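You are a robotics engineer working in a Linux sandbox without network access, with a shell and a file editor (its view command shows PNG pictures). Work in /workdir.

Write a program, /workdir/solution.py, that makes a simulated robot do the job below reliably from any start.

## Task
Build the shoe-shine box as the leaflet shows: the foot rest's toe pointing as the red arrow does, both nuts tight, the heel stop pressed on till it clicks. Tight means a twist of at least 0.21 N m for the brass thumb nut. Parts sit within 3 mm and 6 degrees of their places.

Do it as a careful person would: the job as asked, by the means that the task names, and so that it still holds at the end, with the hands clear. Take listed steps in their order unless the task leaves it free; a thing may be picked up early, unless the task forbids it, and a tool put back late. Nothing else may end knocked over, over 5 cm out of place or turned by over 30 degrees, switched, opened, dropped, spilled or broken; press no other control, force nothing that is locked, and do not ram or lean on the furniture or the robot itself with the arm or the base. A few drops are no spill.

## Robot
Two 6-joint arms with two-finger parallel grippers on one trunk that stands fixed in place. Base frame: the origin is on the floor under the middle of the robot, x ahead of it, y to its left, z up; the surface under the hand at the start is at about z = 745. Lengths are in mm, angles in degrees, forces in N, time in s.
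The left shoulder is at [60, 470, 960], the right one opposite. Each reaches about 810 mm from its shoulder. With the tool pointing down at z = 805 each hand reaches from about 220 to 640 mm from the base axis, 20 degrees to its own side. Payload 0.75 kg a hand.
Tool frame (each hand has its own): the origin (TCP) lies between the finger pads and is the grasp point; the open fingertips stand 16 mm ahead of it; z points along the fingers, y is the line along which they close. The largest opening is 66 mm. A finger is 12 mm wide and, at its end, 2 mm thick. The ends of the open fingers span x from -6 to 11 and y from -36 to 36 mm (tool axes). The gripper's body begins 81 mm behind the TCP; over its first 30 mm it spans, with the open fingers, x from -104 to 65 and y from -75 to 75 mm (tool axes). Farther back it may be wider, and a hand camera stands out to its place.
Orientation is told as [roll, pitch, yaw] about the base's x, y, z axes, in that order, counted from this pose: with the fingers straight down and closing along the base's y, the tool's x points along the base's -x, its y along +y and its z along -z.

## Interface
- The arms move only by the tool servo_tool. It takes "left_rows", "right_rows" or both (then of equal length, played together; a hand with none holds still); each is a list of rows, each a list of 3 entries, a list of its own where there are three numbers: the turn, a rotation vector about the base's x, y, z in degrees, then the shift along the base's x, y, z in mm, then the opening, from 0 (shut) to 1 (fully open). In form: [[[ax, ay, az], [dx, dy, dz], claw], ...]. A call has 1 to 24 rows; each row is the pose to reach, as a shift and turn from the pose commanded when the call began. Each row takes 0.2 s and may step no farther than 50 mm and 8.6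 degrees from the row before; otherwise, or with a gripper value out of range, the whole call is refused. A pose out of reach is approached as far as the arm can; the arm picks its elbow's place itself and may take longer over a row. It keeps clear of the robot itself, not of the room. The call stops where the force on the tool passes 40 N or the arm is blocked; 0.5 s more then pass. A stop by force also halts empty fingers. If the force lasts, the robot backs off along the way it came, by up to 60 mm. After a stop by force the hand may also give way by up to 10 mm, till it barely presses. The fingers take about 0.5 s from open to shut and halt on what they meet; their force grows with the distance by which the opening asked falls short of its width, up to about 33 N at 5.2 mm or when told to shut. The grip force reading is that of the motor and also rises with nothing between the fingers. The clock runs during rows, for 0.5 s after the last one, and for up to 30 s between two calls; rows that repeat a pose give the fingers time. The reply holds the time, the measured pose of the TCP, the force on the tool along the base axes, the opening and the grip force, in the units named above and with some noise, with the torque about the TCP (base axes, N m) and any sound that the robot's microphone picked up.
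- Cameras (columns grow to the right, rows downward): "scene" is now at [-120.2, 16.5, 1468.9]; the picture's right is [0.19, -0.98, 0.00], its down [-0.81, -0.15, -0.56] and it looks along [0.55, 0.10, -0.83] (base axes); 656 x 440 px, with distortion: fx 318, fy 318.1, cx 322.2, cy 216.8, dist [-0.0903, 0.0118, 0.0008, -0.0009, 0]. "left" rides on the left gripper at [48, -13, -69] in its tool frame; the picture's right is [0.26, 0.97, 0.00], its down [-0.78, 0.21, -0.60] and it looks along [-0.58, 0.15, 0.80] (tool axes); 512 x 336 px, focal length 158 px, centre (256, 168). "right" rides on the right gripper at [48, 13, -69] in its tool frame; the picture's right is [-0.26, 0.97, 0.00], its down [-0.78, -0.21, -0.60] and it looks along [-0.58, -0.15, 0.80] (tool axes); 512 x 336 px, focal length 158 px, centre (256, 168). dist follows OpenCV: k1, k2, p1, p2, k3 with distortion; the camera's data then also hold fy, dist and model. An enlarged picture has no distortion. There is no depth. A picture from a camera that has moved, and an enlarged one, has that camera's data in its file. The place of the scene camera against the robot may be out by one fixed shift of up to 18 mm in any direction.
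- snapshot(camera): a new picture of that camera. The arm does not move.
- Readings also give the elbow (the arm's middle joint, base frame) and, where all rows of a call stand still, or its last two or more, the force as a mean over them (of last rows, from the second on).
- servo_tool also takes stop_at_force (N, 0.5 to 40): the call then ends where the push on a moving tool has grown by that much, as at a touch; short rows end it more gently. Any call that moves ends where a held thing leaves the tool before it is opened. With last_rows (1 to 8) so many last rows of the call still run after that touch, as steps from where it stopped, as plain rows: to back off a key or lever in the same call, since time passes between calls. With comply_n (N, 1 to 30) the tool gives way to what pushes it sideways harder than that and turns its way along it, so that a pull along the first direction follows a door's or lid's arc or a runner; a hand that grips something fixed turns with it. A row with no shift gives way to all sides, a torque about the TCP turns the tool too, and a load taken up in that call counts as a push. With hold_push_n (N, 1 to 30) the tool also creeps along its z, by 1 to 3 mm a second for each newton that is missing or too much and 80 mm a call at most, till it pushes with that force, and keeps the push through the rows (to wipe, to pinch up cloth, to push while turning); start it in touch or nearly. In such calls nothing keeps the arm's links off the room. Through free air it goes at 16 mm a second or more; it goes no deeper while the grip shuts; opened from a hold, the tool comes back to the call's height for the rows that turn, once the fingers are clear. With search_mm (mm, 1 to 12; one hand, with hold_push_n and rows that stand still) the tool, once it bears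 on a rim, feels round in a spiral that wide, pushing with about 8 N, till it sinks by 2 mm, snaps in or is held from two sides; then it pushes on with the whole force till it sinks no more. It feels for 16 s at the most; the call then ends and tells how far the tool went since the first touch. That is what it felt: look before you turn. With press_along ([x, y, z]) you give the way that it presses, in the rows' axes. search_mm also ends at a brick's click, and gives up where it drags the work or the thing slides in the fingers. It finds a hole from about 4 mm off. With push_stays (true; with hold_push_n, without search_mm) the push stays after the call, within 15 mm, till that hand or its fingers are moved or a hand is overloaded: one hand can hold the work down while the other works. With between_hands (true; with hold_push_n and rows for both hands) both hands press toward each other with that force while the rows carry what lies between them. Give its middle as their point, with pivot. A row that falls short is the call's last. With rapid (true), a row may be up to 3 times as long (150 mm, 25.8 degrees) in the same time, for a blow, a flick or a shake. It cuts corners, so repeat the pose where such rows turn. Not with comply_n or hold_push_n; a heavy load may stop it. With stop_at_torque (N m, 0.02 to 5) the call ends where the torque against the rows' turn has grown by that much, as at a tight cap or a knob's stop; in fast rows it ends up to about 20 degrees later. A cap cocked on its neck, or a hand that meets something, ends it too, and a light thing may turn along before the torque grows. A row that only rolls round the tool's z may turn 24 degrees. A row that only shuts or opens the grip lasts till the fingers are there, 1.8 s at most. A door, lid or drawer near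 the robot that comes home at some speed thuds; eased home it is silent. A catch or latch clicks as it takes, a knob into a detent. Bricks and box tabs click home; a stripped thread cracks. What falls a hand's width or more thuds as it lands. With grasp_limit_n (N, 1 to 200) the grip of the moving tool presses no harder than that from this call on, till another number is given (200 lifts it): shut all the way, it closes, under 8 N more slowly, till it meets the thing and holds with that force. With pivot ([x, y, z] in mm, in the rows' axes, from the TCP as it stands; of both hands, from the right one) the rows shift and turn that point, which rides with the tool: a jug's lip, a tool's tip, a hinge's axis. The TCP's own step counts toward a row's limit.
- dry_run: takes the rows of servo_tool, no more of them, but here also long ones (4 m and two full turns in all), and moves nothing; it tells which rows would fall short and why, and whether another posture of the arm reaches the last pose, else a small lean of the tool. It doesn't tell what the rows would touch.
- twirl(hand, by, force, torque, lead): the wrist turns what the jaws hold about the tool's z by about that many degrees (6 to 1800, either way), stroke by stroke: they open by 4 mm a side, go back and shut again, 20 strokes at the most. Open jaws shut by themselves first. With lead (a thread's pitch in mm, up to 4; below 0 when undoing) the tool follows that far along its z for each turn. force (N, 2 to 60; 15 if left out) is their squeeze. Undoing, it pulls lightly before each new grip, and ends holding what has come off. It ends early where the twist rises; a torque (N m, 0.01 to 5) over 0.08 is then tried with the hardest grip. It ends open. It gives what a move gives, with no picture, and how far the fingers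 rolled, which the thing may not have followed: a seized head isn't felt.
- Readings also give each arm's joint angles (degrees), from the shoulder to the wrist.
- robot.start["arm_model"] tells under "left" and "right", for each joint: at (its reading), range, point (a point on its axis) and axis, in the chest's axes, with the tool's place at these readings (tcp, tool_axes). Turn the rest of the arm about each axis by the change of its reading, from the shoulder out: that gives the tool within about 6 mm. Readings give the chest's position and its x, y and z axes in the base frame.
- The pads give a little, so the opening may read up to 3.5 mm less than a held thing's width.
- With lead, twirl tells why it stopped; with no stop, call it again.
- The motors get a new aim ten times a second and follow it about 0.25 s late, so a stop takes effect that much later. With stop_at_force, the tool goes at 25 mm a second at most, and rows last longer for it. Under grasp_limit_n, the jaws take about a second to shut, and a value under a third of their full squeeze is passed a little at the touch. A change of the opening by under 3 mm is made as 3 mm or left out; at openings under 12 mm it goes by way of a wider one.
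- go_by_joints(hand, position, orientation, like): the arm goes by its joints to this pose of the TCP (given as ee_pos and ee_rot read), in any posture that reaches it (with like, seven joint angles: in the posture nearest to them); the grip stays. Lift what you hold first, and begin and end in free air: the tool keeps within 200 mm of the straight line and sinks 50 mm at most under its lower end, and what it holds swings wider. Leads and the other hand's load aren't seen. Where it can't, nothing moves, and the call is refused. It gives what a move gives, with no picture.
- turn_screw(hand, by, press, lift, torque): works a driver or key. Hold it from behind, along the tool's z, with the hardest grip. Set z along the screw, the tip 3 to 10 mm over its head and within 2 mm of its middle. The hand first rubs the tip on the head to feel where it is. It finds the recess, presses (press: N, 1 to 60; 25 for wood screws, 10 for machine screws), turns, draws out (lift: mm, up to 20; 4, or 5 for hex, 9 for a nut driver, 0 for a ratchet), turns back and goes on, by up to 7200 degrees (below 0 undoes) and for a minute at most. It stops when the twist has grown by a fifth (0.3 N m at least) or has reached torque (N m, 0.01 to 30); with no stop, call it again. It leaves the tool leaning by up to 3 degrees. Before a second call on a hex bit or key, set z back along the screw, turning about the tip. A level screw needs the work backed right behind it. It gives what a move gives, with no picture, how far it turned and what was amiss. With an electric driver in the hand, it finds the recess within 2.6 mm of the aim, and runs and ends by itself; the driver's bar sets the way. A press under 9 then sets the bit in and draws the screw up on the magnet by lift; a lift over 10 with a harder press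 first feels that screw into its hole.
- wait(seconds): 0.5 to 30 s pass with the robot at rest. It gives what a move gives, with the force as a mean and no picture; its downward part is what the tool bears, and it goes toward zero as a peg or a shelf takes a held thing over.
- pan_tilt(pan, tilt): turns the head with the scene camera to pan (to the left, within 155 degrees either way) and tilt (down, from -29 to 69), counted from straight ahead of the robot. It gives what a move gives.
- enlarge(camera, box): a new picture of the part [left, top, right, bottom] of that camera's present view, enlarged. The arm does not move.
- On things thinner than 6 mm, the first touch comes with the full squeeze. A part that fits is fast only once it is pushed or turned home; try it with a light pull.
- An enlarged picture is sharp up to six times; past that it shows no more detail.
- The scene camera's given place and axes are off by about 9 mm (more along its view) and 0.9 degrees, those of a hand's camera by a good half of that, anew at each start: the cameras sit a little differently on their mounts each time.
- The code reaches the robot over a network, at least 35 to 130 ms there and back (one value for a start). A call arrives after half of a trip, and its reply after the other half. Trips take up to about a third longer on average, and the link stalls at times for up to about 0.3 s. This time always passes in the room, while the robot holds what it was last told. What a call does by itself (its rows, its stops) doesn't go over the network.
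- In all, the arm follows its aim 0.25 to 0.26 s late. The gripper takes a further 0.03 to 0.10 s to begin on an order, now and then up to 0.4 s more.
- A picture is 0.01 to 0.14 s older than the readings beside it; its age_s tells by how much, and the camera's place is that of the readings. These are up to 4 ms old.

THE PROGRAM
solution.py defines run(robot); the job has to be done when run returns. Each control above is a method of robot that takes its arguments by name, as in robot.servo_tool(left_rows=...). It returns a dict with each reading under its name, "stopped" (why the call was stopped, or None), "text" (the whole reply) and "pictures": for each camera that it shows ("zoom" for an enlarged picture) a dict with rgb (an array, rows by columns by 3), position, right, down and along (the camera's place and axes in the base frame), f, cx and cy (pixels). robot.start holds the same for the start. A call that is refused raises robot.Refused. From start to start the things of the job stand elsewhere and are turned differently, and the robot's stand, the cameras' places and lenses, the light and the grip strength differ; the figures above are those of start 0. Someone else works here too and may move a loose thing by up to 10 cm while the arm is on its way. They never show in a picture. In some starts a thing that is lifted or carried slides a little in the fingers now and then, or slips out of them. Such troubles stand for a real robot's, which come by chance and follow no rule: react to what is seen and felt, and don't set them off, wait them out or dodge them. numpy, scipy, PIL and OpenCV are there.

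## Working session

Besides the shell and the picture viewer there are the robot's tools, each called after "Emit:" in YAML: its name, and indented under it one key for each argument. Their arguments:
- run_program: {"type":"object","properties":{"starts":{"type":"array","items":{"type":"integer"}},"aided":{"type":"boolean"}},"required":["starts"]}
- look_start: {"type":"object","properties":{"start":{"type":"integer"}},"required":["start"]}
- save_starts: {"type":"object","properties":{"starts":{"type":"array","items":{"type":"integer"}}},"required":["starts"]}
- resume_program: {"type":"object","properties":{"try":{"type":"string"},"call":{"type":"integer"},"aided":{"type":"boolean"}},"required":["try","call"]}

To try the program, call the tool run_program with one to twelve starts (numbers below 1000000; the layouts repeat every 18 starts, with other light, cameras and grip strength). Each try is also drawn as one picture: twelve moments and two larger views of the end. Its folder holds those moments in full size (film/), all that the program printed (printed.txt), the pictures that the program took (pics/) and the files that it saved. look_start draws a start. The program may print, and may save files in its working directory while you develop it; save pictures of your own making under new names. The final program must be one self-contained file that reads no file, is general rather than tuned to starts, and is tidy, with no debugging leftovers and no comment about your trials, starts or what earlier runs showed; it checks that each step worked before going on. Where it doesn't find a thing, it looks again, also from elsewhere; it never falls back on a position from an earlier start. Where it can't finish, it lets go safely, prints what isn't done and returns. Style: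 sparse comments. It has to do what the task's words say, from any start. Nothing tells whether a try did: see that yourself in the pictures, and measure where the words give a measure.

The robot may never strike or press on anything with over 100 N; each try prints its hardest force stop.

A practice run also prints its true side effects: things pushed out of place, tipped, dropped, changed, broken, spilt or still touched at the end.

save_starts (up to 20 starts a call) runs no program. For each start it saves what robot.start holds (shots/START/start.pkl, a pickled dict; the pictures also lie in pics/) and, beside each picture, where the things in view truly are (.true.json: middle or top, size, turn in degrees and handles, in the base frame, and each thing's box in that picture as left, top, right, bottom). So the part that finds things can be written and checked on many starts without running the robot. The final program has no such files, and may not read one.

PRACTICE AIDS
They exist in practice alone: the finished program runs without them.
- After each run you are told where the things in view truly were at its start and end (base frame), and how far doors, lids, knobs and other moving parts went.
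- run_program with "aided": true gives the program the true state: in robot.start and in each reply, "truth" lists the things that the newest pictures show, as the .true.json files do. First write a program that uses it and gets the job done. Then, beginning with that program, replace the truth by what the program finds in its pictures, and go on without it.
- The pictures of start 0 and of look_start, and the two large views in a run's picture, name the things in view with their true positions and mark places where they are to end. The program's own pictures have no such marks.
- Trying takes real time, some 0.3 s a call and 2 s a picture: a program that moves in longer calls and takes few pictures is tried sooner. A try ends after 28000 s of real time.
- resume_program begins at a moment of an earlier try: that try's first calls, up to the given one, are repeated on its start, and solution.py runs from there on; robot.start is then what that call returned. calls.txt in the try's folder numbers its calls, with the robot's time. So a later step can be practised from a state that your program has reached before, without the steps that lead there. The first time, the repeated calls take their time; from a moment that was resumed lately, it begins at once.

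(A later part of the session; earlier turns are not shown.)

```bash
cd /workdir && cat src/e_arm.py
```

```text
# ---------------------------------------------------------------- the arms

UPPER, BEND, FOREARM, WRIST = np.hypot(59.5, 300), np.arctan2(59.5, 300), 300.0, 199.75
JOINT_LOW, JOINT_HIGH = np.array([[-110, -80, 13, -105, 8, -165], [110, 69.3, 170, 105, 124, 165]]) * DEG
TIP = np.array([4.0, 0.0, 16.0])
BODY = Model(box((-38, 15), 150, (-105, -72), ROBOT), box((-40, 42), 84, (-200, -62), ROBOT), box((33, 67), 66, (-105, -58), ROBOT),
             box((-104, -35), 60, (-135, -81), ROBOT), box(100, 110, (-250, -150), ROBOT), step=6.0)
LINK = Model(box(90, 100, (-45, 320), ROBOT), step=12.0)
BASE_PLATE = Frame(np.eye(4), model=Model(box((-200, 183), 1200, (700, 838), ROBOT), step=20.0))
EYE = np.eye(4)
HAND_SIZE, HAND_FOCUS = np.array([512, 336]), 157.8
TREMOR, BEATS = np.array([0.22, 0.3, 0.35, 0.3, 0.3, 0.3]) * DEG, np.array([4, 2, 2, 5, 6, 7])


class Setback(Exception):
    """A step that failed in a way that a fresh look may mend."""


@functools.lru_cache(None)
def blind_fingers(width):
    return fingers(width, ROBOT)


class Arm:
    """Joint angles are the readings plus calibrated offsets; `bias` is what the last look found left over at the tool."""

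    def __init__(self, name):
        self.name, self.side = name, 1 if name == "left" else -1
        self.shoulder = np.array([60.0, 470 * self.side, 960])
        along = unit(np.array([-0.578, 0.1535 * self.side, 0.8015]))
        down = unit(np.cross(along, [0.2565 * self.side, 0.9665, 0]))
        self.mount = pose((47.84, -12.63 * self.side, -69.04), np.c_[np.cross(down, along), down, along])
        self.offsets, self.bias, self.tool, self.held, self.cloth = np.zeros(6), EYE, Frame(EYE), None, None
        self.opening, self.aim, self.slack = 66.0, np.zeros(6), np.zeros(6)
        self.grasp, self.origin, self.held_width, self.tries = None, None, 0.0, 0
        # Per joint: what the gravity model leaves over and a factor on the friction band, with their covariance.
        self.play = np.c_[np.zeros(6), np.ones(6)]
        self.play_cov = np.tile(np.diag([0.15 * DEG, 0.25]) ** 2, (6, 1, 1))

    def chain(self, q):
        R0 = rot_z(q[0])
        R1, R2 = R0 @ rot_y(q[1] + BEND), R0 @ rot_y(q[1] + q[2])
        elbow = self.shoulder + UPPER * R1[:, 2]
        R = R2 @ rot_z(q[3]) @ rot_y(q[4]) @ rot_z(q[5])
        return pose(self.shoulder, R1), pose(elbow, R2), pose(elbow + FOREARM * R2[:, 2] + WRIST * R[:, 2], R)

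    def fk(self, q):
        return self.chain(q)[2]

    def jacobian(self, q):
        """In the tool's axes."""
        upper, fore, M = self.chain(q)
        wrist = M[:3, 3] - WRIST * M[:3, 2]
        axes = np.array([UP, upper[:3, 1], upper[:3, 1], fore[:3, 2], fore[:3, :3] @ rot_z(q[3])[:, 1], M[:3, 2]])
        lever = M[:3, 3] - np.array([self.shoulder, self.shoulder, fore[:3, 3], wrist, wrist, wrist])
        return np.vstack([M[:3, :3].T @ np.cross(axes, lever).T, M[:3, :3].T @ axes.T])

    def ik(self, M, draw_in=False):
        """Joint angles for a pose, or None; with draw_in, a pose out of reach is pulled toward the shoulder."""
        w = M[:3, 3] - WRIST * M[:3, 2] - self.shoulder
        r, most = np.hypot(w[0], w[1]), UPPER + FOREARM - (4.0 if draw_in else 0.3)
        if r * r + w[2] ** 2 > most ** 2:
            if not draw_in or abs(w[2]) > most:
                return None
            r = np.sqrt(most ** 2 - w[2] ** 2)
        bend = acos((r * r + w[2] ** 2 - UPPER ** 2 - FOREARM ** 2) / (2 * UPPER * FOREARM))
        q0 = np.arctan2(w[1], w[0])
        q1 = np.arctan2(r, w[2]) - np.arctan2(FOREARM * np.sin(bend), UPPER + FOREARM * np.cos(bend)) - BEND
        R = (rot_z(q0) @ rot_y(q1 + bend + BEND)).T @ M[:3, :3]
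        q = np.array([q0, q1, bend + BEND, np.arctan2(R[1, 2], R[0, 2]), acos(R[2, 2]), np.arctan2(R[2, 1], -R[2, 0])])
        within = np.clip(q, JOINT_LOW + self.offsets, JOINT_HIGH + self.offsets)
        return within if abs(q - within).max() <= 2.5 * DEG * draw_in else None

    def sag(self, q):
        """How far gravity draws each joint from its aim."""
        upper, fore, M = self.chain(q)
        out = np.array([np.cos(q[0]), np.sin(q[0]), 0])
        a, b, c = upper[:3, 2] @ out, fore[:3, 2] @ out, M[:3, 2] @ out
        elbow = 3.75 * b + 0.74 * c
        return np.array([0, 0.15 * (6.15 * a + elbow), 0.2 * elbow, 0, 0, 0]) * DEG

    def read(self, reply):
        name = self.name
        q = np.delete(reply[name + "_joint angles"], 2) * DEG * ([-1, 1, 1, -1, 1, -1] if self.side > 0 else 1)
        M = pose(reply[name + "_ee_pos"], Rotation.from_euler("xyz", reply[name + "_ee_rot"], degrees=True).as_matrix() @ DOWN)
        scale = 1 / spread(0.03, 0.03)
        J = np.vstack([self.jacobian(q) * scale[:, None], np.eye(6) / (0.03 * DEG)])
        self.reading = q + np.linalg.lstsq(J, np.r_[untwist(inv(self.fk(q)) @ M) * scale, np.zeros(6)], rcond=None)[0]
        self.width, self.force = reply[name + "_grip_width"], np.array(reply[name + "_wrist_force"])
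        self.tool.local = self.fk(self.q) @ self.bias

    @property
    def q(self):
        return self.reading + self.offsets

    @property
    def gripping(self):
        return self.width > 0.75 * self.held_width - 2.6

    def band(self, q):
        """The half width of each joint's friction band; the shoulder's grows with its load."""
        return np.array([0.24, 0.2, 0.42, 0.16, 0.14, 0.28]) * DEG + [0, 0.5 * abs(self.sag(q)[1]), 0, 0, 0, 0]

    def aim_for(self, q, slack):
        return q - self.offsets - self.sag(q) - self.play[:, 0] + self.play[:, 1] * self.band(q) * slack

    def aims(self, path):
        """Aims that take the joints along a path, each one leading its joint by the friction band."""
        aims, before = [], self.q
        for q in path:
            self.slack = np.clip(self.slack + (q - before) / (0.025 * DEG), -1, 1)
            aims.append(self.aim_for(q, self.slack))
            before = q
        return aims

    def learn(self, start):
        """Updates the friction model after a move through free air."""
        miss, band = self.aim_for(self.q, self.slack) - self.aim, self.band(self.q)
        for j, travel in enumerate(self.reading - start):
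            P = self.play_cov[j]
            P += np.diag([min(0.1 * abs(travel), 0.06 * DEG), 0.02]) ** 2
            if travel * self.slack[j] > 0.5 * DEG and abs(miss[j]) < 1.2 * DEG:
                h = np.array([1, -self.slack[j] * band[j]])
                gain = P @ h / (h @ P @ h + (0.15 * DEG + 0.1 * band[j] + 0.01 * abs(travel)) ** 2)
                self.play[j] += gain * miss[j]
                P -= np.outer(gain, h @ P)
        self.play[:, 1] = np.clip(self.play[:, 1], 0.4, 2)

    def shape(self, q, width):
        upper, fore, M = self.chain(q)
        return [(blind_fingers(round(width)), M), (BODY, M), (LINK, fore), (LINK, upper)]

    def solids(self, q=None):
        return [Frame(M, model=model) for model, M in self.shape(self.q if q is None else q, self.width)]

    def clearance(self, q, width, things, load=None, enough=30.0):
        """Least gap between the arm, with a (model, pose in the tool) load, and the things or the table."""
        shape = self.shape(q, width)[:3]
        shape += [(load[0], shape[0][1] @ load[1])] if load else []
        least = enough
        for k, (model, M) in enumerate(shape):
            extra = (0, 4, 10, 0)[k]
            low = (model.corners @ M[2, :3]).min() + M[2, 3]
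            least = min(least, low - TABLE_Z - extra)
            for thing in things + [BASE_PLATE]:
                W = thing.world
                if least > -3 and low - extra - least < W[2, 3] + (thing.model.body @ W[2, :3]).max() + 130 * (thing.kind == "floor"):
                    least = min(least, gap(model, M, thing.model, W, max(least, 0) + extra) - extra)
        return least

    def strain(self, q):
        """How much a posture costs in precision."""
        tilt = acos(-self.fk(q)[2, 2]) / DEG
        near_limit = np.maximum(1 - np.minimum(q - JOINT_LOW, JOINT_HIGH - q) / (np.array([1, 5, 28, 25, 18, 12]) * DEG), 0)
        return (tilt / 45) ** 2 + 3 * (near_limit ** 2).sum() + 0.05 * abs(q[5])

    def line(self, A, B, step=12.0):
        """Joint path of a straight move, with a short first row to take up the slack."""
        length = max(norm(B[:3, 3] - A[:3, 3]), 250 * norm(rotvec(B[:3, :3] @ A[:3, :3].T)))
        n = int(length / step) + 1
        shares = ([0.7 / length] if length / n > 2.5 else []) + [(k + 1) / n for k in range(n)]
        return [self.ik(blend(A, B, s) @ inv(self.bias), True) for s in shares]

    def sweep(self, a, b, step=36.0):
        """Joint path of a move that is straight in the joints."""
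        poses = [self.fk(a + (b - a) * k / 4) for k in range(5)]
        length = 4 * max(max(norm(B[:3, 3] - A[:3, 3]), 330 * norm(rotvec(B[:3, :3] @ A[:3, :3].T))) for A, B in zip(poses, poses[1:]))
        n = int(length / step) + 1
        return [a + (b - a) * (k + 1) / n for k in range(n)]

    def rise(self, q, things, load, least):
        """Postures above this one, 20 mm apart, as far up as they are free."""
        path, M = [q], self.fk(q)
        while len(path) < 17:
            q = self.ik(raised(M, 20 * len(path)), True)
            if q is None or self.clearance(q, self.opening, things, load, 12) < least:
                return
            path.append(q)
            yield q

    def route(self, goal, things):
        """A free joint path to the goal: up, across and down, as low as it can be."""
        load = self.held and (self.held.model, self.held.local)
        ends = [self.clearance(q, self.opening, things, load, 19) - 1 for q in (self.q, goal)]
        across = self.sweep(self.q, goal, 15)
        if len(across) < 9 and all(self.clearance(q, self.opening, things, load, 19) > min(ends) for q in across):
            return self.sweep(self.q, goal)
        up, down = ([q] + list(self.rise(q, things, load, min(end, 6))) for q, end in zip((self.q, goal), ends))
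        free = [[k for k, q in enumerate(side) if self.clearance(q, self.opening, things, load, 19) > 18] for side in (up, down)]
        for i, j in sorted(itertools.product(*[ks[::2] + ks[-1:] for ks in free]), key=lambda ij: sum(ij) + max(ij)):
            across = self.sweep(up[i], down[j], 18)
            if all(self.clearance(q, self.opening, things, load, 19) > 18 for q in across[len(across) // 2::-1] + across[len(across) // 2:]):
                return up[1:i + 1] + up[i:i + 1] * (i > 0) + self.sweep(up[i], down[j]) + down[j::-1] * (j > 0)
        return None


class Rig:
    """The robot: both arms and the three cameras."""

    def __init__(self, robot):
        self.robot, self.arms = robot, [Arm("left"), Arm("right")]
        self.head, self.lens, self.cloth = Frame(EYE), None, None
        self.take(robot.start)

    def take(self, reply):
        self.reply = reply
        for arm in self.arms:
            arm.read(reply)

    def other(self, arm):
        return self.arms[arm is self.arms[0]]

    def send(self, aims, **options):
        """Plays joint aims, the same number for each arm given."""
        tracks = {arm: [arm.aim] + list(track) for arm, track in aims.items()}
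        pieces = [1] + [max(len(arm.sweep(t[k], t[k + 1], 45)) for arm, t in tracks.items()) for k in range(len(next(iter(aims.values()))))]
        tracks = {arm: [t[k - 1] + (t[k] - t[k - 1]) * (i + 1) / pieces[k] for k in range(1, len(t)) for i in range(pieces[k])]
                  for arm, t in tracks.items()}
        for k in range(0, sum(pieces) - 1, 24):
            rows = {}
            for arm, track in tracks.items():
                A = arm.fk(arm.aim)
                rows[arm.name + "_rows"] = [[(rotvec(B[:3, :3] @ A[:3, :3].T) / DEG).tolist(), (B[:3, 3] - A[:3, 3]).tolist(), arm.opening / 66]
                                            for B in map(arm.fk, track[k:k + 24])]
                arm.aim = track[k:k + 24][-1]
            self.take(self.robot.servo_tool(**rows, **options))
            if self.reply["stopped"]:
                for arm in tracks:
                    arm.aim, arm.slack = arm.reading.copy(), np.zeros(6)
                raise Setback("the %s arm was stopped: %s" % (" and ".join(a.name for a in tracks), self.reply["stopped"]))

    def follow(self, arm, path, free=True, **options):
        if not path or any(q is None for q in path):
            raise Setback("the %s arm has no free way" % arm.name)
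        start = arm.reading
        self.send({arm: arm.aims(path)}, **options)
        if free:
            arm.learn(start)

    def straight(self, arm, M, step=12.0, free=True):
        self.follow(arm, arm.line(arm.tool.world, M, step), free)

    def settle(self, arm, M, points=(TIP,), within=1.5, tries=2):
        """Corrects until these points of the tool are where the pose M puts them."""
        for _ in range(tries):
            if norm(apply(M, points) - apply(arm.tool.world, points), axis=1).max() < within:
                break
            self.straight(arm, M)

    def shake(self, arm, poses, size=1.0):
        """Goes through the poses with trembling joints, which frees them of friction and lets a part find its hole."""
        aims, k = [], np.arange(len(poses))
        sizes = np.minimum(np.minimum(k + 1, 2) / 2, k[::-1] / 5)
        for M, n, share in zip(poses, k, sizes):
            q = arm.ik(M @ inv(arm.bias), True)
            if q is None:
                raise Setback("the %s arm doesn't reach" % arm.name)
            aims.append(arm.aim_for(q, 0) + share * (arm.band(q) * arm.play[:, 1] + size * TREMOR) * (1 - 2 * (2 * n // BEATS % 2)) * [1, 1, -1, -1, 1, -1])
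        arm.slack = np.zeros(6)
        self.send({arm: aims})

    def relax(self, arm):
        arm.slack = np.zeros(6)
        self.send({arm: [arm.aim_for(arm.q, arm.slack)]})

    def grip(self, arm, width, **options):
        arm.opening = float(np.clip(width, 0, 66))
        self.send({arm: [arm.aim] * 2}, **options)

    def reset(self, arm, q):
        """Goes by the joints, after which the commanded pose is known again."""
        arm.aim, arm.slack = arm.aim_for(q, 0), np.zeros(6)
        M = arm.fk(arm.aim)
        like = np.insert(arm.aim * ([-1, 1, 1, -1, 1, -1] if arm.side > 0 else 1), 2, 0) / DEG
        self.take(self.robot.go_by_joints(hand=arm.name, position=M[:3, 3].tolist(), like=like.tolist(),
                                          orientation=Rotation.from_matrix(M[:3, :3] @ DOWN).as_euler("xyz", degrees=True).tolist()))

    def enlarge(self, camera, uv, size, zoom=6):
        low, high = uv.min(0), uv.max(0)
        half = size / 2 * np.clip(((high - low) / size).max(), 1 / zoom, 1)
        centre = np.clip((low + high) / 2, half, size - half)
        reply = self.robot.enlarge(camera=camera, box=[int(round(v)) for v in np.r_[centre - half, centre + half]])
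        return reply["pictures"]["zoom"]

    def scene_picture(self, points):
        lens = self.lens
        p = apply(inv(self.head.world), points)
        xy = p[:, :2] / p[:, 2:]
        r2 = (xy * xy).sum(1, keepdims=True)
        uv = lens["f"] * xy * (1 + lens["dist"][0] * r2 + lens["dist"][1] * r2 * r2) + [lens["cx"], lens["cy"]]
        return self.enlarge("scene", uv, np.array(lens["rgb"].shape[1::-1]))

    def scene_view(self, picture, frame=None):
        return View(picture, frame or self.head, self.cloth, self.arms[0].solids() + self.arms[1].solids() + [BASE_PLATE])

    def hand_view(self, arm, points):
        """An enlarged picture that holds the points; it is valid until the arm moves."""
        camera = Frame(arm.mount, arm.tool)
        p = apply(inv(camera.world), points)
        uv = np.clip(HAND_SIZE / 2 + HAND_FOCUS * p[:, :2] / np.maximum(p[:, 2:], 10), 0, HAND_SIZE)
        blockers = [Frame(EYE, arm.tool, blind_fingers(round(arm.width))), BASE_PLATE] + self.other(arm).solids()
        return View(self.enlarge(arm.name, uv, HAND_SIZE), camera, arm.cloth, blockers)
```

```bash
cd /workdir && cat src/f_plan.py
```

```text
# ---------------------------------------------------------------- planning

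Grasp = namedtuple("Grasp", "pose width opening cost fine")
Gate = namedtuple("Gate", "height end give")
Move = namedtuple("Move", "cost arm grasp target")
PAD = np.array([4.0, 0.0, 12.0])
HOVER, SPARE = 9.0, 13.0
WALLS = ("side wall", "end wall", "divider")


class Step:
    """One part's place in the floor's frame.

    A gate is a height at which the part meets its mates, with one of its two ends and how far the mates give.
    """

    def __init__(self, kind, place, turns, *gates, aside=0):
        self.kind, self.poses, self.aside, self.part = kind, [place @ turn for turn in turns], flat(aside, 0), None
        self.gates = [Gate(height, np.array([x, y, 0.0]), give) for height, x, y, give in gates]
        self.side = 1 if kind in WALLS + ("post",) else -1


def leaflet_steps():
    any_turn = [flat(0, 0, 0, a * DEG) for a in range(0, 360, 30)]
    return [[Step("post", flat(112 * a, 66 * b, 7, k * np.pi / 2), [EYE], (14, 0, 0, 0)) for k, (a, b) in enumerate(CORNERS)],
            [Step("side wall", flat(0, 73.5 * s, 21), HALF_TURNS, (84, 104, 0, 1.5)) for s in SIGNS],
            [Step("end wall", flat(119.5 * s, 0, 21, np.pi / 2), HALF_TURNS, (84, 58, 0, 1.2), aside=11 * s) for s in SIGNS],
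            [Step("divider", flat(0, 0, 21, np.pi / 2), HALF_TURNS, (55, 70, 0, 1.2), (18, 73, 0, 0))],
            [Step("rail", flat(112 * s, 0, 105), HALF_TURNS, (38, 0, 0, 0), (12, 0, 66, 0)) for s in SIGNS],
            [Step("bridge", flat(0, 0, 119), HALF_TURNS, (24, 112, 0, 0))],
            [Step("nut", flat(112 * s, 0, 133), any_turn, (10, 0, 0, 0)) for s in SIGNS],
            [Step("pillar", flat(45 * s, 0, 133), any_turn, (11, 0, 0, 0)) for s in SIGNS],
            [Step("foot rest", flat(0, 0, 167), [EYE], (11, 45, 0, 0))],
            [Step("heel stop", flat(-77, 0, 180), HALF_TURNS, (9, 0, 0, 0))]]


def grasps_at(pad, point, azimuth, width, tilts, cost=0.0, fine=True):
    """Tool poses in a part's frame that close along a level line; only `fine` ones are used to fit the part."""
    for tilt, roll in itertools.product(tilts, (0, np.pi)):
        R = rot_z(azimuth * DEG) @ rot_y(tilt * DEG) @ DOWN @ rot_z(roll)
        yield Grasp(pose(point - R @ pad, R), width, min(width + SPARE, 66), cost, fine)


@functools.lru_cache(None)
def grasps(kind):
    some, many, circle, sides = range(-36, 37, 6), [*range(-110, 111, 10), -55, 55], range(0, 180, 15), range(0, 360, 90)
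    sets = {
        "post": [((0, 0, z), a, 28, many, c) for z, c in ((78, 0), (86, 0.3), (58, 0.5)) for a in (0, 90)]
        + [((0, 0, 107), a, 8, (45, 52, 57, 62), 1.5, False) for a in range(0, 360, 10)]
        + [(rot_z((a + off) * DEG) @ (4, 0, z), a + off, 28 + 0.3 * abs(off), (70, 90, 110), 1 + abs(off) / 12, False)
           for z in (22, 32, 58, 78) for a in sides for off in (-22, -12, 12, 22)]
        + [(rot_z(a * DEG) @ (shallow, 0, z), a, 28, range(60, 121, 15), 0.8 + shallow / 10, False)
           for z in (22, 32, 44, 80) for a in sides for shallow in (0, 7)],
        "side wall": [((x * s, 0, 41), 0, 6, some, c) for x, c in ((11, 0), (35, 1.5)) for s in SIGNS],
        "end wall": [((x * s, 0, z), 0, 6, some, (x / 36) ** 2 + (z - 69) / 10) for x in (16, 22, 28, 34) for z in (69, 75) for s in SIGNS],
        "divider": [((x, 0, 42), 0, 6, some, abs(x) / 25) for x in (-25, 0, 25)],
        "rail": [((0, y, 8.5), 90, 28, some, abs(y) / 30, abs(y) < 30) for y in (-68, -45, -20, 0, 20, 45, 68)],
        "bridge": [((x, 0, 8.5), 0, 40, some, abs(x) / 25, abs(x) < 30) for x in (-75, -18, 0, 18, 75)],
        "foot rest": [((x, 0, 8), 0, 51 + 0.126 * (x + 20), some, abs(x - 5) / 25, abs(x) < 30) for x in (-40, -15, 5, 25)],
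        "nut": [((0, 0, 7.5), a, 29, (0,)) for a in circle] + [((0, 0, 10), a, 29, (-35, -25, -15, 15, 25, 35), 0, False) for a in circle],
        "pillar": [((0, 0, 28), a, 28, range(-48, 49, 12)) for a in circle],
        "heel stop": [((0, 0, 10), a, w, tilts, (a == 0) / 3, tilts is not some) for a, w in ((90, 17.8), (0, 37.6)) for tilts in ((0,), some)]}
    model, pad = MODELS[kind], PAD * [kind != "nut", 1, 1]
    return [g for s in sets[kind] for g in grasps_at(pad, *s)
            if gap(BODY, g.pose, model, EYE, 9) > 8 and gap(blind_fingers(round(g.opening)), g.pose, model, EYE, 3) > 2]


def backed(M, distance):
    """The tool drawn upward within the plane of its fingers."""
    return pose(distance * unit(UP - M[2, 1] * M[:3, 1])) @ M


def levelled(R):
    """The nearest turn with one of its axes plumb."""
    k = np.argmax(abs(R[2]))
    axis = R[:, k] * np.sign(R[2, k])
    return rotmat(unit(np.cross(axis, UP)) * acos(axis[2])) @ R


def heading(arm, point):
    return np.arctan2(*(point - arm.shoulder)[1::-1])


def cheapest(moves):
    return sorted((m for m in moves if m.cost < np.inf), key=lambda m: m.cost)


def effort(arm, M, rise):
    """Strain of working at a tool pose and `rise` above it."""
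    if M[2, 2] < -0.25:
        low = arm.ik(M)
        high = None if low is None else arm.ik(raised(M, rise))
        if high is not None:
            return max(arm.strain(low), arm.strain(high))
    return np.inf


def roomy(arm, M, grasp, things, least=2.0):
    """Whether the hand can come to this grasp, shut there and leave."""
    postures = ((arm.ik(backed(M, d), d > 0), grasp.opening) for d in (0, 14, 30, 50))
    return all(q is not None and arm.clearance(q, width, things, None, max(least, 0) + 1) > least
               for q, width in itertools.chain(postures, [(arm.ik(M), grasp.width)]))


def picks(arms, thing, things):
    """The grasps that are in reach and free, the easiest first."""
    others, rise = [t for t in things if t is not thing], 20 if thing.kind in WALLS else 8
    moves = cheapest(Move(g.cost + 0.6 * effort(arm, thing.world @ g.pose, rise), arm, g, None) for arm in arms for g in grasps(thing.kind))
    for narrower, least in ((0, 2), (5, 0.5), (6, -2.5)):
        tight = (m._replace(grasp=m.grasp._replace(opening=m.grasp.opening - narrower)) for m in moves[:260])
        free = [m for m in tight if roomy(m.arm, thing.world @ m.grasp.pose, m.grasp, others, least)]
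        if free:
            break
    return free


def fittings(moves, floor, steps):
    """Each pick carried on to each open place."""
    return cheapest(Move(m.cost + 0.7 * (m.arm.side != step.side) + 1.5 * effort(m.arm, floor @ M @ m.grasp.pose, step.gates[0].height + HOVER),
                         m.arm, m.grasp, (step, M)) for m in moves if m.grasp.fine for step in steps for M in step.poses)


def direct_move(moves, thing, floor, steps, things):
    others = [t for t in things if t is not thing]
    return next((m for least in (5.5, 1)[thing.kind not in WALLS:] for m in fittings(moves, floor, steps)
                 if roomy(m.arm, floor @ m.target[1] @ m.grasp.pose, m.grasp, others, least)), None)


def takers(arms, kind, floor, steps, upright):
    """Grasps that lead on from a resting part, with what is then left to do as their cost."""
    ends = fittings([Move(g.cost, arm, g, None) for arm in arms for g in grasps(kind)], floor, steps)
    best = []
    for arm in arms:
        own = cheapest({id(m.grasp): m for m in ends[::-1] if m.arm is arm and (upright or m.grasp.pose[2, 2] > -0.87)}.values())
        best += own[:24] if upright else own[:36]
    worker = next(arm for arm in arms if arm.side == steps[0].side)
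    if kind == "post":
        return best + [Move(3.0, worker, g, None) for g in grasps(kind) if not upright and g.cost == 0 and abs(g.pose[2, 2] + 0.7) < 0.08]
    return best + [Move(2.2 + g.cost, worker, g, None) for g in grasps(kind) if not g.fine][::3]


def free_spots(table, taken):
    """Spots on the bare table, and the room around each."""
    spots = np.array([p for p in itertools.product(range(250, 700, 25), range(-550, 680, 25)) if cv2.pointPolygonTest(table, p, True) > 50])
    for model, M in taken:
        spots = spots[model.distance(apply(inv(M), np.c_[spots, np.full(len(spots), TABLE_Z + 3)])) > 0]
    room = cKDTree(np.vstack([apply(M, model.cloud) for model, M in taken])[:, :2]).query(spots)[0]
    return spots[room > 34], room[room > 34]


def staged_move(arms, moves, thing, floor, steps, things, table, keep_off):
    """One of the picks, carried on to a free spot on the table from which the part is fitted most easily."""
    others, kind, source = [t for t in things if t is not thing], thing.kind, thing.world
    taken = [(t.model, t.world) for t in others] + [(MODELS["floor"], M) for M in keep_off]
    rests = [np.eye(3)] + [levelled(source[:3, :3])] * int(source[2, 2] < 0.9)
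    moves = moves[:8] + moves[8::len(moves) // (8 if len(rests) == 1 else 40) + 1]
    spots, room = free_spots(table, taken)
    if not moves or not len(spots):
        return None
    giver = norm(spots - moves[0].arm.shoulder[:2], axis=1)
    taker = norm(spots - next(arm for arm in arms if arm.side == steps[0].side).shoulder[:2], axis=1)
    away, roominess = norm(spots - source[:2, 3], axis=1), np.minimum(room, 60 + thing.model.radius / 2)
    ranks = [abs(taker - 450) / 4 + away / 10, abs(giver - 590) / 2 + away / 20, np.maximum(np.maximum(giver, taker), 550) / 2 + away / 4]
    chosen, options = [], []
    for n, rank in enumerate(ranks):
        for k in np.argsort(rank - roominess):
            if len(chosen) < 6 * (n + 1) and all(norm(spots[k] - spots[j]) > 40 for j in chosen):
                chosen.append(k)
    for rest in rests:
        later = takers(arms, kind, floor, steps, rest is rests[0])
        for k, yaw in itertools.product(chosen, range(0, 360, 15 if kind not in ROUND else 45)):
            M = rest_on(kind, rot_z(yaw * DEG) @ rest, *spots[k])
            if room[k] > thing.model.radius + 18 or all(gap(thing.model, M, model, W, 19) > 18 for model, W in taken):
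                puts = cheapest(m._replace(cost=m.cost + 0.6 * effort(m.arm, M @ m.grasp.pose, 8)) for m in moves)[:2]
                takes = puts and cheapest(m._replace(cost=m.cost + 0.6 * effort(m.arm, M @ m.grasp.pose, 8)) for m in later)[:3]
                crowding = (max(90 - room[k], 0) / 60) ** 2 + away[k] / 1000
                options += [(a.cost + b.cost + crowding, M, (a, b)) for a in puts for b in takes]
                options += [(a.cost + 8 + taker[k] / 200 + crowding, M, (a,)) for a in puts[:1]]
    for cost, M, pair in sorted(options, key=lambda o: o[0]):
        if all(roomy(m.arm, M @ m.grasp.pose, m.grasp, others) for m in pair):
            return Move(cost, pair[0].arm, pair[0].grasp, M)
    return None


def rake_move(arms, thing, things):
    """A stroke of the shut fingers that draws a low part nearer: the grasp is its first pose, the target its last."""
    others, model, strokes = [t for t in things if t is not thing], thing.model, []
    longest = np.eye(3)[np.argmax(model.high - model.low)] * (model.high - model.low).max()
    for arm, share, swing in itertools.product(arms, (-0.42, 0.42), (0, -30, 30)):
        point = apply(thing.world, model.centre + share * longest) * [1, 1, 0] + (TABLE_Z + 7) * UP
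        out = rot_z(heading(arm, point) + swing * DEG)[:, 0]
        crossed = [t for t in others if gap(model, pose(-50 * out) @ thing.world, t.model, t.world, 3) < 2]
        for tilt, behind in itertools.product(range(0, 48, 3), range(20, 60, 2)):
            turns = [rot_z(heading(arm, point)) @ rot_y(-a * DEG) @ DOWN for a in (tilt, 0.75 * tilt)]
            A, B = (pose(point + d * out - R @ TIP, R) for d, R in zip((behind, -65), turns))
            postures = [arm.ik(M) for M in (A, raised(A, 20), blend(A, B, 0.5), B)]
            if all(q is not None for q in postures) and gap(blind_fingers(0), A, model, thing.world) > 5 - tilt / 6 and all(
                    arm.clearance(q, 0, others, None, 2) > 1 for q in postures):
                cost = arm.strain(postures[0]) + abs(swing) / 30 + sum(1 if t.model.radius < 30 else 9 for t in crossed)
                strokes.append(Move(cost, arm, Grasp(inv(thing.world) @ A, 0, 0, 0, False), inv(thing.world) @ B))
                break
    return min(strokes, key=lambda m: m.cost, default=None)


def rod_grasp(arm, floor, end, tilt, swing, roll):
    p = apply(floor, (112 * end, 0, 120))
    R = rot_z(heading(arm, p) + swing * DEG) @ rot_y(-tilt * DEG) @ DOWN @ rot_z(roll * DEG)
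    return pose(p - R @ PAD, R)


def rod_holds(arms, poses, ends, fitted):
    """A hold on its rod for each arm that lasts through these poses of the floor, with the postures."""
    ranked = []
    for arm, end in zip(arms, ends):
        holds = [(end, *h) for h in itertools.product(range(0, 60, 6), (0, -25, 25, -70, 70), (0, 180))]
        costs = [max(effort(arm, rod_grasp(arm, M, *h), 15) for M in (poses[0], poses[len(poses) // 2], poses[-1])) for h in holds]
        ranked.append([(c, h) for c, h in sorted(zip(costs, holds))[:30] if c < 4.5 and all(
            gap(blind_fingers(26), inv(M) @ rod_grasp(arm, M, *h), t.model, t.local, 4) > 3 for t in fitted for M in (poses[0], poses[-1]))][:12])
    for (_, left), (_, right) in sorted(itertools.product(*ranked), key=lambda pair: pair[0][0] + pair[1][0]):
        postures = [[arm.ik(rod_grasp(arm, M, *h)) for arm, h in zip(arms, (left, right))] for M in poses]
        if all(q is not None for qs in postures for q in qs) and all(
                gap(*a, *b, 21) > 20 for qs in postures[::2] for a in arms[0].shape(qs[0], 66)[:3] for b in arms[1].shape(qs[1], 66)[:3]):
            return (left, right), postures
    return None


def stretch(arm, floor):
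    """How far the arm has to reach to the farthest wall."""
    return norm(apply(floor, [(119, 0, 0), (-119, 0, 0), (0, 73, 0), (0, -73, 0)])[:, :2] - arm.shoulder[:2], axis=1).max()


def floor_move(arms, worker, floor, things):
    """How to carry the floor by its rods to where the worker reaches it well: legs of (poses, holds), and what is in the way."""
    fixed = [t for t in things if t.kind in ("rack", "leaflet")]
    parts = [t for t in things if t.parent is None and t is not floor and t not in fixed]
    model, start = floor.model, floor.world
    before = {t: gap(model, start, t.model, t.world, 15) for t in fixed + parts}

    def touched(poses, among, margin):
        return [t for t in among if before[t] < 2 and t in parts
                or any(gap(model, M, t.model, t.world, 15) < min(margin, before[t] - 1.5) for M in poses)]

    sites = []
    for x, y, turn, way in itertools.product(range(302, 440, 12), range(0, 190, 10), (0, -8, 8, -15, 15, -22, 22), SIGNS):
        M = flat(x, y * worker.side, TABLE_Z, (90 * way + turn) * DEG)
        swing, far = abs(wrap(yaw_of(M) - yaw_of(start))), stretch(worker, M)
        if apply(M, model.body)[:, 0].min() > 198 and swing < 115 * DEG and far < 604:
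            sites.append(((max(far - 532, 0) / 25) ** 2 + x / 50 + y / 150 + (turn / 12) ** 2 + swing, M))
    sites = itertools.islice(((c, M) for c, M in sorted(sites, key=lambda s: s[0])
                              if all(gap(model, M, t.model, t.world, 12) > 11 for t in fixed)), 12)
    ways = []
    for cost, M in sites:
        for dx, dy, share in [(0, 0, 0.5)] + list(itertools.product((-50, 0, -115), (-60, -120, 0), (0, 0.5, 1))):
            via = pose((start[:3, 3] + M[:3, 3]) / 2 + (dx, dy, 0), blend(start, M, share)[:3, :3])
            poses = [blend(A, B, k / 8) for A, B in ((start, via), (via, M)) for k in range(1, 9)]
            if min(apply(P, model.body)[:, 0].min() for P in poses) > 196 and not touched(poses, fixed, 10):
                in_way = touched(poses[1::2], parts, 14)
                ways.append((cost + len(in_way) + np.hypot(dx, dy) / 200 + abs(share - 0.5) / 2, [start] + poses))
                if not in_way or len(ways) % 4 == 0:
                    break
    for _, poses in sorted(ways, key=lambda w: w[0]):
        ends = [np.sign(poses[-1][1, 0]) * arm.side for arm in arms]
        for cuts in ((0, 16), (0, 8, 16), (0, 3, 9, 16)):
            legs = [(poses[a:b + 1], rod_holds(arms, poses[a:b + 1], ends, family(floor, things)[1:])) for a, b in zip(cuts, cuts[1:])]
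            if all(holds for _, holds in legs):
                brushed = [t for t in parts if any(arm.clearance(q, 40, [t], None, 13) < 12
                                                   for _, holds in legs for qs in holds[1][::2] for arm, q in zip(arms, qs))]
                return [(leg, holds[0]) for leg, holds in legs], list(dict.fromkeys(touched(poses, parts, 14) + brushed))
    return None
```

```bash
cd /workdir && cat src/g_sight.py
```

```text
# ---------------------------------------------------------------- knowing where things are

OFFSET_SPREAD = np.array([0.9, 0.5, 0.7, 2.3, 1.6, 2.2]) * DEG
TOOL_SPREAD = spread(1.5, 0.4)


def around(point, radius, height=0.0):
    return np.asarray(point) + np.array([(a * radius, b * radius, z) for a, b in CORNERS for z in (0, height)])


def outline(thing, margin=0.0):
    return apply(thing.world, box(*zip(thing.model.low - margin, thing.model.high + margin), 0)[0])


def shift_between(A, B, model):
    return norm(apply(A, model.body) - apply(B, model.body), axis=1).max()


class Bench(Rig):
    """The robot with its knowledge of the table."""

    def __init__(self, robot):
        super().__init__(robot)
        self.floor, self.leaflet, self.rack = (Frame(EYE, kind=k) for k in ("floor", "leaflet", "rack"))
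        self.things, self.lost, self.table, self.looks = [], [], None, Counter()

    def present(self):
        return [t for t in self.things if not set(t.chain()) & set(self.lost)]

    def obstacles(self, arm):
        return [t for t in self.present() if t is not arm.held] + self.other(arm).solids()

    def travel(self, arm, M, alone=True):
        """Goes to a pose by a free way; when working alone, the other arm makes room if it has to."""
        goal, other = arm.ik(M, True), self.other(arm)
        if goal is None:
            raise Setback("the %s arm doesn't reach" % arm.name)
        path = arm.route(goal, self.obstacles(arm))
        if alone and (path is None or min(gap(*a, *b, 46) for a in arm.shape(goal, 66) for b in other.shape(other.q, 66)) < 45):
            self.park(other)
            path = arm.route(goal, self.obstacles(arm))
        self.follow(arm, path)
        arm.bias = EYE
        arm.read(self.reply)

    def park(self, arm):
        M = pose((200, 700 * arm.side, 1060), rot_z(59 * DEG * arm.side) @ DOWN)
        if norm(arm.tool.world[:3, 3] - M[:3, 3]) > 60:
            self.travel(arm, M, False)

    def sweep_both(self, x, y, z, yaw):
        goals = [arm.ik(pose((x, y * arm.side, z), rot_z(yaw * DEG * arm.side) @ DOWN)) for arm in self.arms]
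        n = max(len(arm.sweep(arm.q, q)) for arm, q in zip(self.arms, goals))
        starts = [arm.reading for arm in self.arms]
        self.send({arm: arm.aims(np.linspace(arm.q, q, n + 1)[1:]) for arm, q in zip(self.arms, goals)})
        for arm, start in zip(self.arms, starts):
            arm.learn(start)

    @staticmethod
    def overlook(arm, point, distance, pitch, swing=0, roll=0, off=17):
        """A tool pose whose camera sees the point from this far, `pitch` degrees off the plumb."""
        R = rot_z(heading(arm, point) + swing * DEG) @ rot_y(-pitch * DEG) @ DOWN @ rot_z(roll * DEG) @ rot_y(off * DEG)
        return pose(point - R @ (arm.mount[:3, 3] + distance * rot_y(-off * DEG)[:, 2]), R)

    def viewpoints(self, arm, point, distance, lowest):
        """Free poses above `lowest` that show the point, the steepest first."""
        obstacles = self.obstacles(arm)
        for pitch, farther in itertools.product(range(10, 75, 10), (1, 1.25)):
            M = self.overlook(arm, point, distance * farther, pitch)
            q = arm.ik(M)
            if q is not None and M[2, 3] > lowest and q[2] > 22 * DEG and arm.clearance(q, 66, obstacles) > 25:
                yield M

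    def calibrate_mounts(self):
        """Places each hand camera against its own fingers."""
        self.sweep_both(280, 520, 1020, -20)
        cameras, pairs = {arm: Frame(arm.mount, arm.tool) for arm in self.arms}, {arm: [] for arm in self.arms}
        for opening in (26, 46, 66):
            for arm in self.arms:
                arm.opening = opening
            self.send({arm: [arm.aim] * 3 for arm in self.arms})
            for arm in self.arms:
                picture = self.enlarge(arm.name, np.array([[96, 90], [416, 300]]), HAND_SIZE)
                pairs[arm].append((View(picture, cameras[arm]), Frame(EYE, arm.tool, fingers(arm.width, FINGER))))
        for arm, camera in cameras.items():
            fit(pairs[arm], {camera: spread(3.5, 0.6)}, reach=50, rounds=(14,))
            fit(pairs[arm], {camera: spread(2, 0.3)}, reach=14)
            arm.mount = camera.local

    def table_view(self):
        boxes = [box(x, y, (TABLE_Z, 830), 0)[0] for x in ((230, 540), (500, 860)) for y in ((-600, -170), (-200, 250), (220, 680))]
        return self.scene_view(mosaic([self.scene_picture(b) for b in boxes]))

    def first_survey(self):
        self.sweep_both(200, 700, 1060, 59)
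        self.robot.pan_tilt(pan=0, tilt=48)
        self.lens = self.robot.snapshot(camera="scene")["pictures"]["scene"]
        axes = Rotation.from_matrix(np.c_[self.lens["right"], self.lens["down"], self.lens["along"]]).as_matrix()
        self.head.local = pose(self.lens["position"], axes)
        view, floor, leaflet, rack = self.table_view(), self.floor, self.leaflet, self.rack
        view.cloth = self.cloth = cloth_hue(view)
        floor.local = next(Survey(view).poses(floor, [], 1), None)
        if floor.local is None:
            raise Setback("the floor of the box is not in sight")
        fit([(view, floor)], {self.head: spread((9, 9, 14), 0.7), floor: loose(floor, 6, 4)}, [], 25, (8, 5, 4))
        floor.local = floor.local @ HALF_TURNS[arrow_end(floor, [view])]
        survey = Survey(view)
        leaflet.local = survey.leaflet()
        fit([(view, leaflet)], {leaflet: loose(leaflet, 12, 1.5)}, [], 30, (6,))
        self.things = [floor, leaflet, rack] + [Frame(flat(x, 0, 6, np.pi / 2), rack, kind=kind) for x, kind in RACK_SLOTS]
        self.lost = locate([rack], self.things, [survey])
        known = self.present()
        fit([(view, t) for t in known], {self.head: spread(3, 0.3), **{t: loose(t, 2, 1) for t in known if not t.parent}}, known)
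        parts = [Frame(EYE, kind=kind) for kind, count in KIT.items() for _ in range(count)]
        self.things += parts
        self.table = survey.table
        self.lost = locate(self.lost + parts, self.things, [Survey(view, self.table)])

    def floor_sightings(self, arm):
        """Views of the floor from unlike postures, each with the joint readings."""
        centre, sightings = apply(self.floor.world, (0, 0, 21)), []
        for swing, roll, pitch in ((0, 0, 35), (-25, 60, 50), (25, 130, 25), (0, 0, 60), (25, -60, 45), (-25, -130, 30)):
            for more, distance in itertools.product((0, 8, -8, 16, 24), (340, 300, 400)):
                M = self.overlook(arm, centre, distance, pitch + more, swing, roll)
                q = arm.ik(M)
                if q is not None and arm.strain(q) < 2.5 and M[2, 3] > 950 and arm.clearance(q, 66, self.obstacles(arm), None, 60) > 55:
                    self.follow(arm, arm.sweep(arm.q, q))
                    view = self.hand_view(arm, around(centre, 180))
                    view.frame.parent = view.blockers[0].parent = Frame(arm.tool.world)
                    sightings.append((arm, arm.reading, view))
                    break
        self.follow(arm, arm.sweep(arm.q, arm.ik(pose((200, 700 * arm.side, 1060), rot_z(59 * DEG * arm.side) @ DOWN))))
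        arm.cloth = np.median([cloth_hue(view) for _, _, view in sightings], axis=0)
        return sightings

    def calibrate_joints(self):
        """Finds the joint offsets with which both arms see the floor in one place, and moves the survey there."""
        floor, things = self.floor, self.present()
        sightings = [s for arm in self.arms for s in self.floor_sightings(arm)]
        for doubt, reach in ((1, 45), (0.3, 16), (0.1, None)):
            seen = []
            for arm, reading, view in sightings:
                tool, J = view.frame.parent, arm.jacobian(reading) * OFFSET_SPREAD
                tool.local, view.cloth = arm.fk(reading + arm.offsets), arm.cloth
                cov = doubt ** 2 * (J @ J.T + np.diag(spread(6, 0.5) ** 2)) + np.diag(TOOL_SPREAD ** 2)
                if fit([(view, floor)], {tool: cov}, things, reach, (8, 5))[0][0].share() > 0.4:
                    seen.append((arm, reading, tool.local))
            if min(sum(s[0] is arm for s in seen) for arm in self.arms) < 2:
                raise Setback("the hand cameras don't find the floor of the box")

            def misses(x):
                offsets = {arm: x[6 * k:6 * k + 6] * OFFSET_SPREAD for k, arm in enumerate(self.arms)}
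                G = floor.world @ flat(10 * x[12], 10 * x[13], 0, x[14] * DEG) @ inv(floor.world)
                r = [untwist(inv(arm.fk(reading + offsets[arm])) @ G @ M) / spread(0.9, 0.25) for arm, reading, M in seen]
                return np.concatenate([x] + [v / (1 + v @ v / 25) ** 0.25 for v in r]), offsets, G

            _, offsets, G = misses(least_squares(lambda x: misses(x)[0], np.zeros(15)).x)
            for frame in [self.head] + [t for t in self.things if not t.parent]:
                frame.local = G @ frame.local
            self.table = (self.table @ G[:2, :2].T + G[:2, 3]).astype(np.float32)
            for arm in self.arms:
                arm.offsets = offsets[arm]
                arm.read(self.reply)

    def prepare(self):
        for arm in self.arms:
            self.reset(arm, arm.q)
        self.calibrate_mounts()
        self.first_survey()
        self.calibrate_joints()
        self.search()

    def resurvey(self):
        """Checks the things on the table against a new view from above, and looks for those that are gone."""
        for arm in self.arms:
            self.park(arm)
        view = self.table_view()
        for thing in [t for t in self.present() if t.parent is None and t is not self.leaflet]:
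            before = thing.local
            if colour_share(view, thing, self.present())[1] > 0.35:
                if judge(thing, self.present(), [view], 8) < 0.4:
                    self.lost.append(thing)
                if shift_between(before, thing.local, thing.model) < 5:
                    thing.local = before
        if self.lost:
            self.lost = locate(self.lost, self.things, [Survey(view, self.table)])
        self.search()

    def search(self):
        """Looks over the table with the hand cameras until nothing is lost."""
        points = [np.array([x, y, TABLE_Z]) for x in (310, 520, 730) for y in range(-450, 700, 220)]
        while self.lost and points:
            last = (self.rack if self.lost[0].local is EYE else self.lost[0]).world[:3, 3]
            point = points.pop(np.argmin(norm(points - last, axis=1)))
            arm = self.arms[int(point[1] < 0)]
            M = None if arm.held else next(self.viewpoints(arm, point, 320, 930), None)
            if M is not None:
                self.travel(arm, M)
                self.lost = locate(self.lost, self.things, [Survey(self.hand_view(arm, around(point, 160, 80)), self.table)])

    def sight(self, arm, views, subjects, free, reach=None):
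        """Fits the free frames and the arm's tool to the subjects in the views; returns how well each subject fits."""
        things = self.present()
        subjects = [t for t in things if set(subjects) & set(t.chain())]
        arm.tool.local = arm.fk(arm.q)
        free = {arm.tool: TOOL_SPREAD, **free, **{v.frame.chain()[-1]: spread(1, 0.15) for v in views if v.frame.parent is not arm.tool}}
        edges, _ = fit([(v, t) for v in views for t in subjects], free, things, reach)
        arm.bias = inv(arm.fk(arm.q)) @ arm.tool.local
        return {t: sum(e.support() for e in edges if e.thing is t) / max(sum(e.count for e in edges if e.thing is t), 12) for t in subjects}

    def turn_post(self, post, views):
        """Gives the post the quarter turn in which its grooves are seen."""
        start, trials = post.local, []
        for turn in QUARTER_TURNS:
            post.local = start @ turn
            edges = [Edges(view, post, self.present(), 4, 3000) for view in views]
            trials.append((sum(e.support(2) - 0.4 * e.count for e in edges), post.local))
        post.local = max(trials, key=lambda t: t[0])[1]

    def refit_post(self, post, view, reach):
        start, trials = post.local, []
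        upright = [flat(0, 0, 0, a * DEG) for a in (0, 22, 45, -22)]
        for turn in upright if post.world[2, 2] > 0.7 else (EYE, pose((0, 0, 112), rot_x(np.pi))):
            post.local = start @ turn
            judge(post, self.present(), [view], reach)
            self.turn_post(post, [view])
            trials.append((judge(post, self.present(), [view], reach // 2), post.local))
        post.local = max(trials, key=lambda t: t[0])[1]

    def inspect(self, arm, thing):
        """Refits a resting thing from the hand camera; tells whether it is still about where it was."""
        base, before, kept = thing.parent or thing, thing.world, {t: t.local for t in thing.chain()}
        view = self.hand_view(arm, outline(thing, 14))
        reach = int(min(10 * view.f / norm(view.frame.world[:3, 3] - apply(before, thing.model.centre)), 50))
        if base.kind == "post":
            self.refit_post(thing, view, reach)
        else:
            judge(base, self.present(), [view], reach)
        free = {base: loose(base, 3, 3, *leeway(base))}
        if thing is not base:
            free[thing] = spread((6, 0.4, 0.1), (1.5, 0.1, 0.4)) if base is self.rack else spread(1.5, 2)
        share = self.sight(arm, [view], [base], free, 10)[thing]
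        least = 0.2 if thing.kind in WALLS else max(0.5 - 0.05 * self.looks[thing], 0.35)
        self.looks[thing] += 1
        if share > least and colour_share(view, thing, self.present())[0] > 0.45:
            return shift_between(before, thing.world, thing.model) < 9
        for frame, local in kept.items():
            frame.local = local
        arm.bias = EYE
        arm.read(self.reply)
        if thing is base:
            view = self.hand_view(arm, around(before[:3, 3], 130 + thing.model.radius, 60))
            if not locate([thing], self.present(), [Survey(view, self.table)]):
                return False
        raise Setback("the %s is not where it was" % thing.kind)
```

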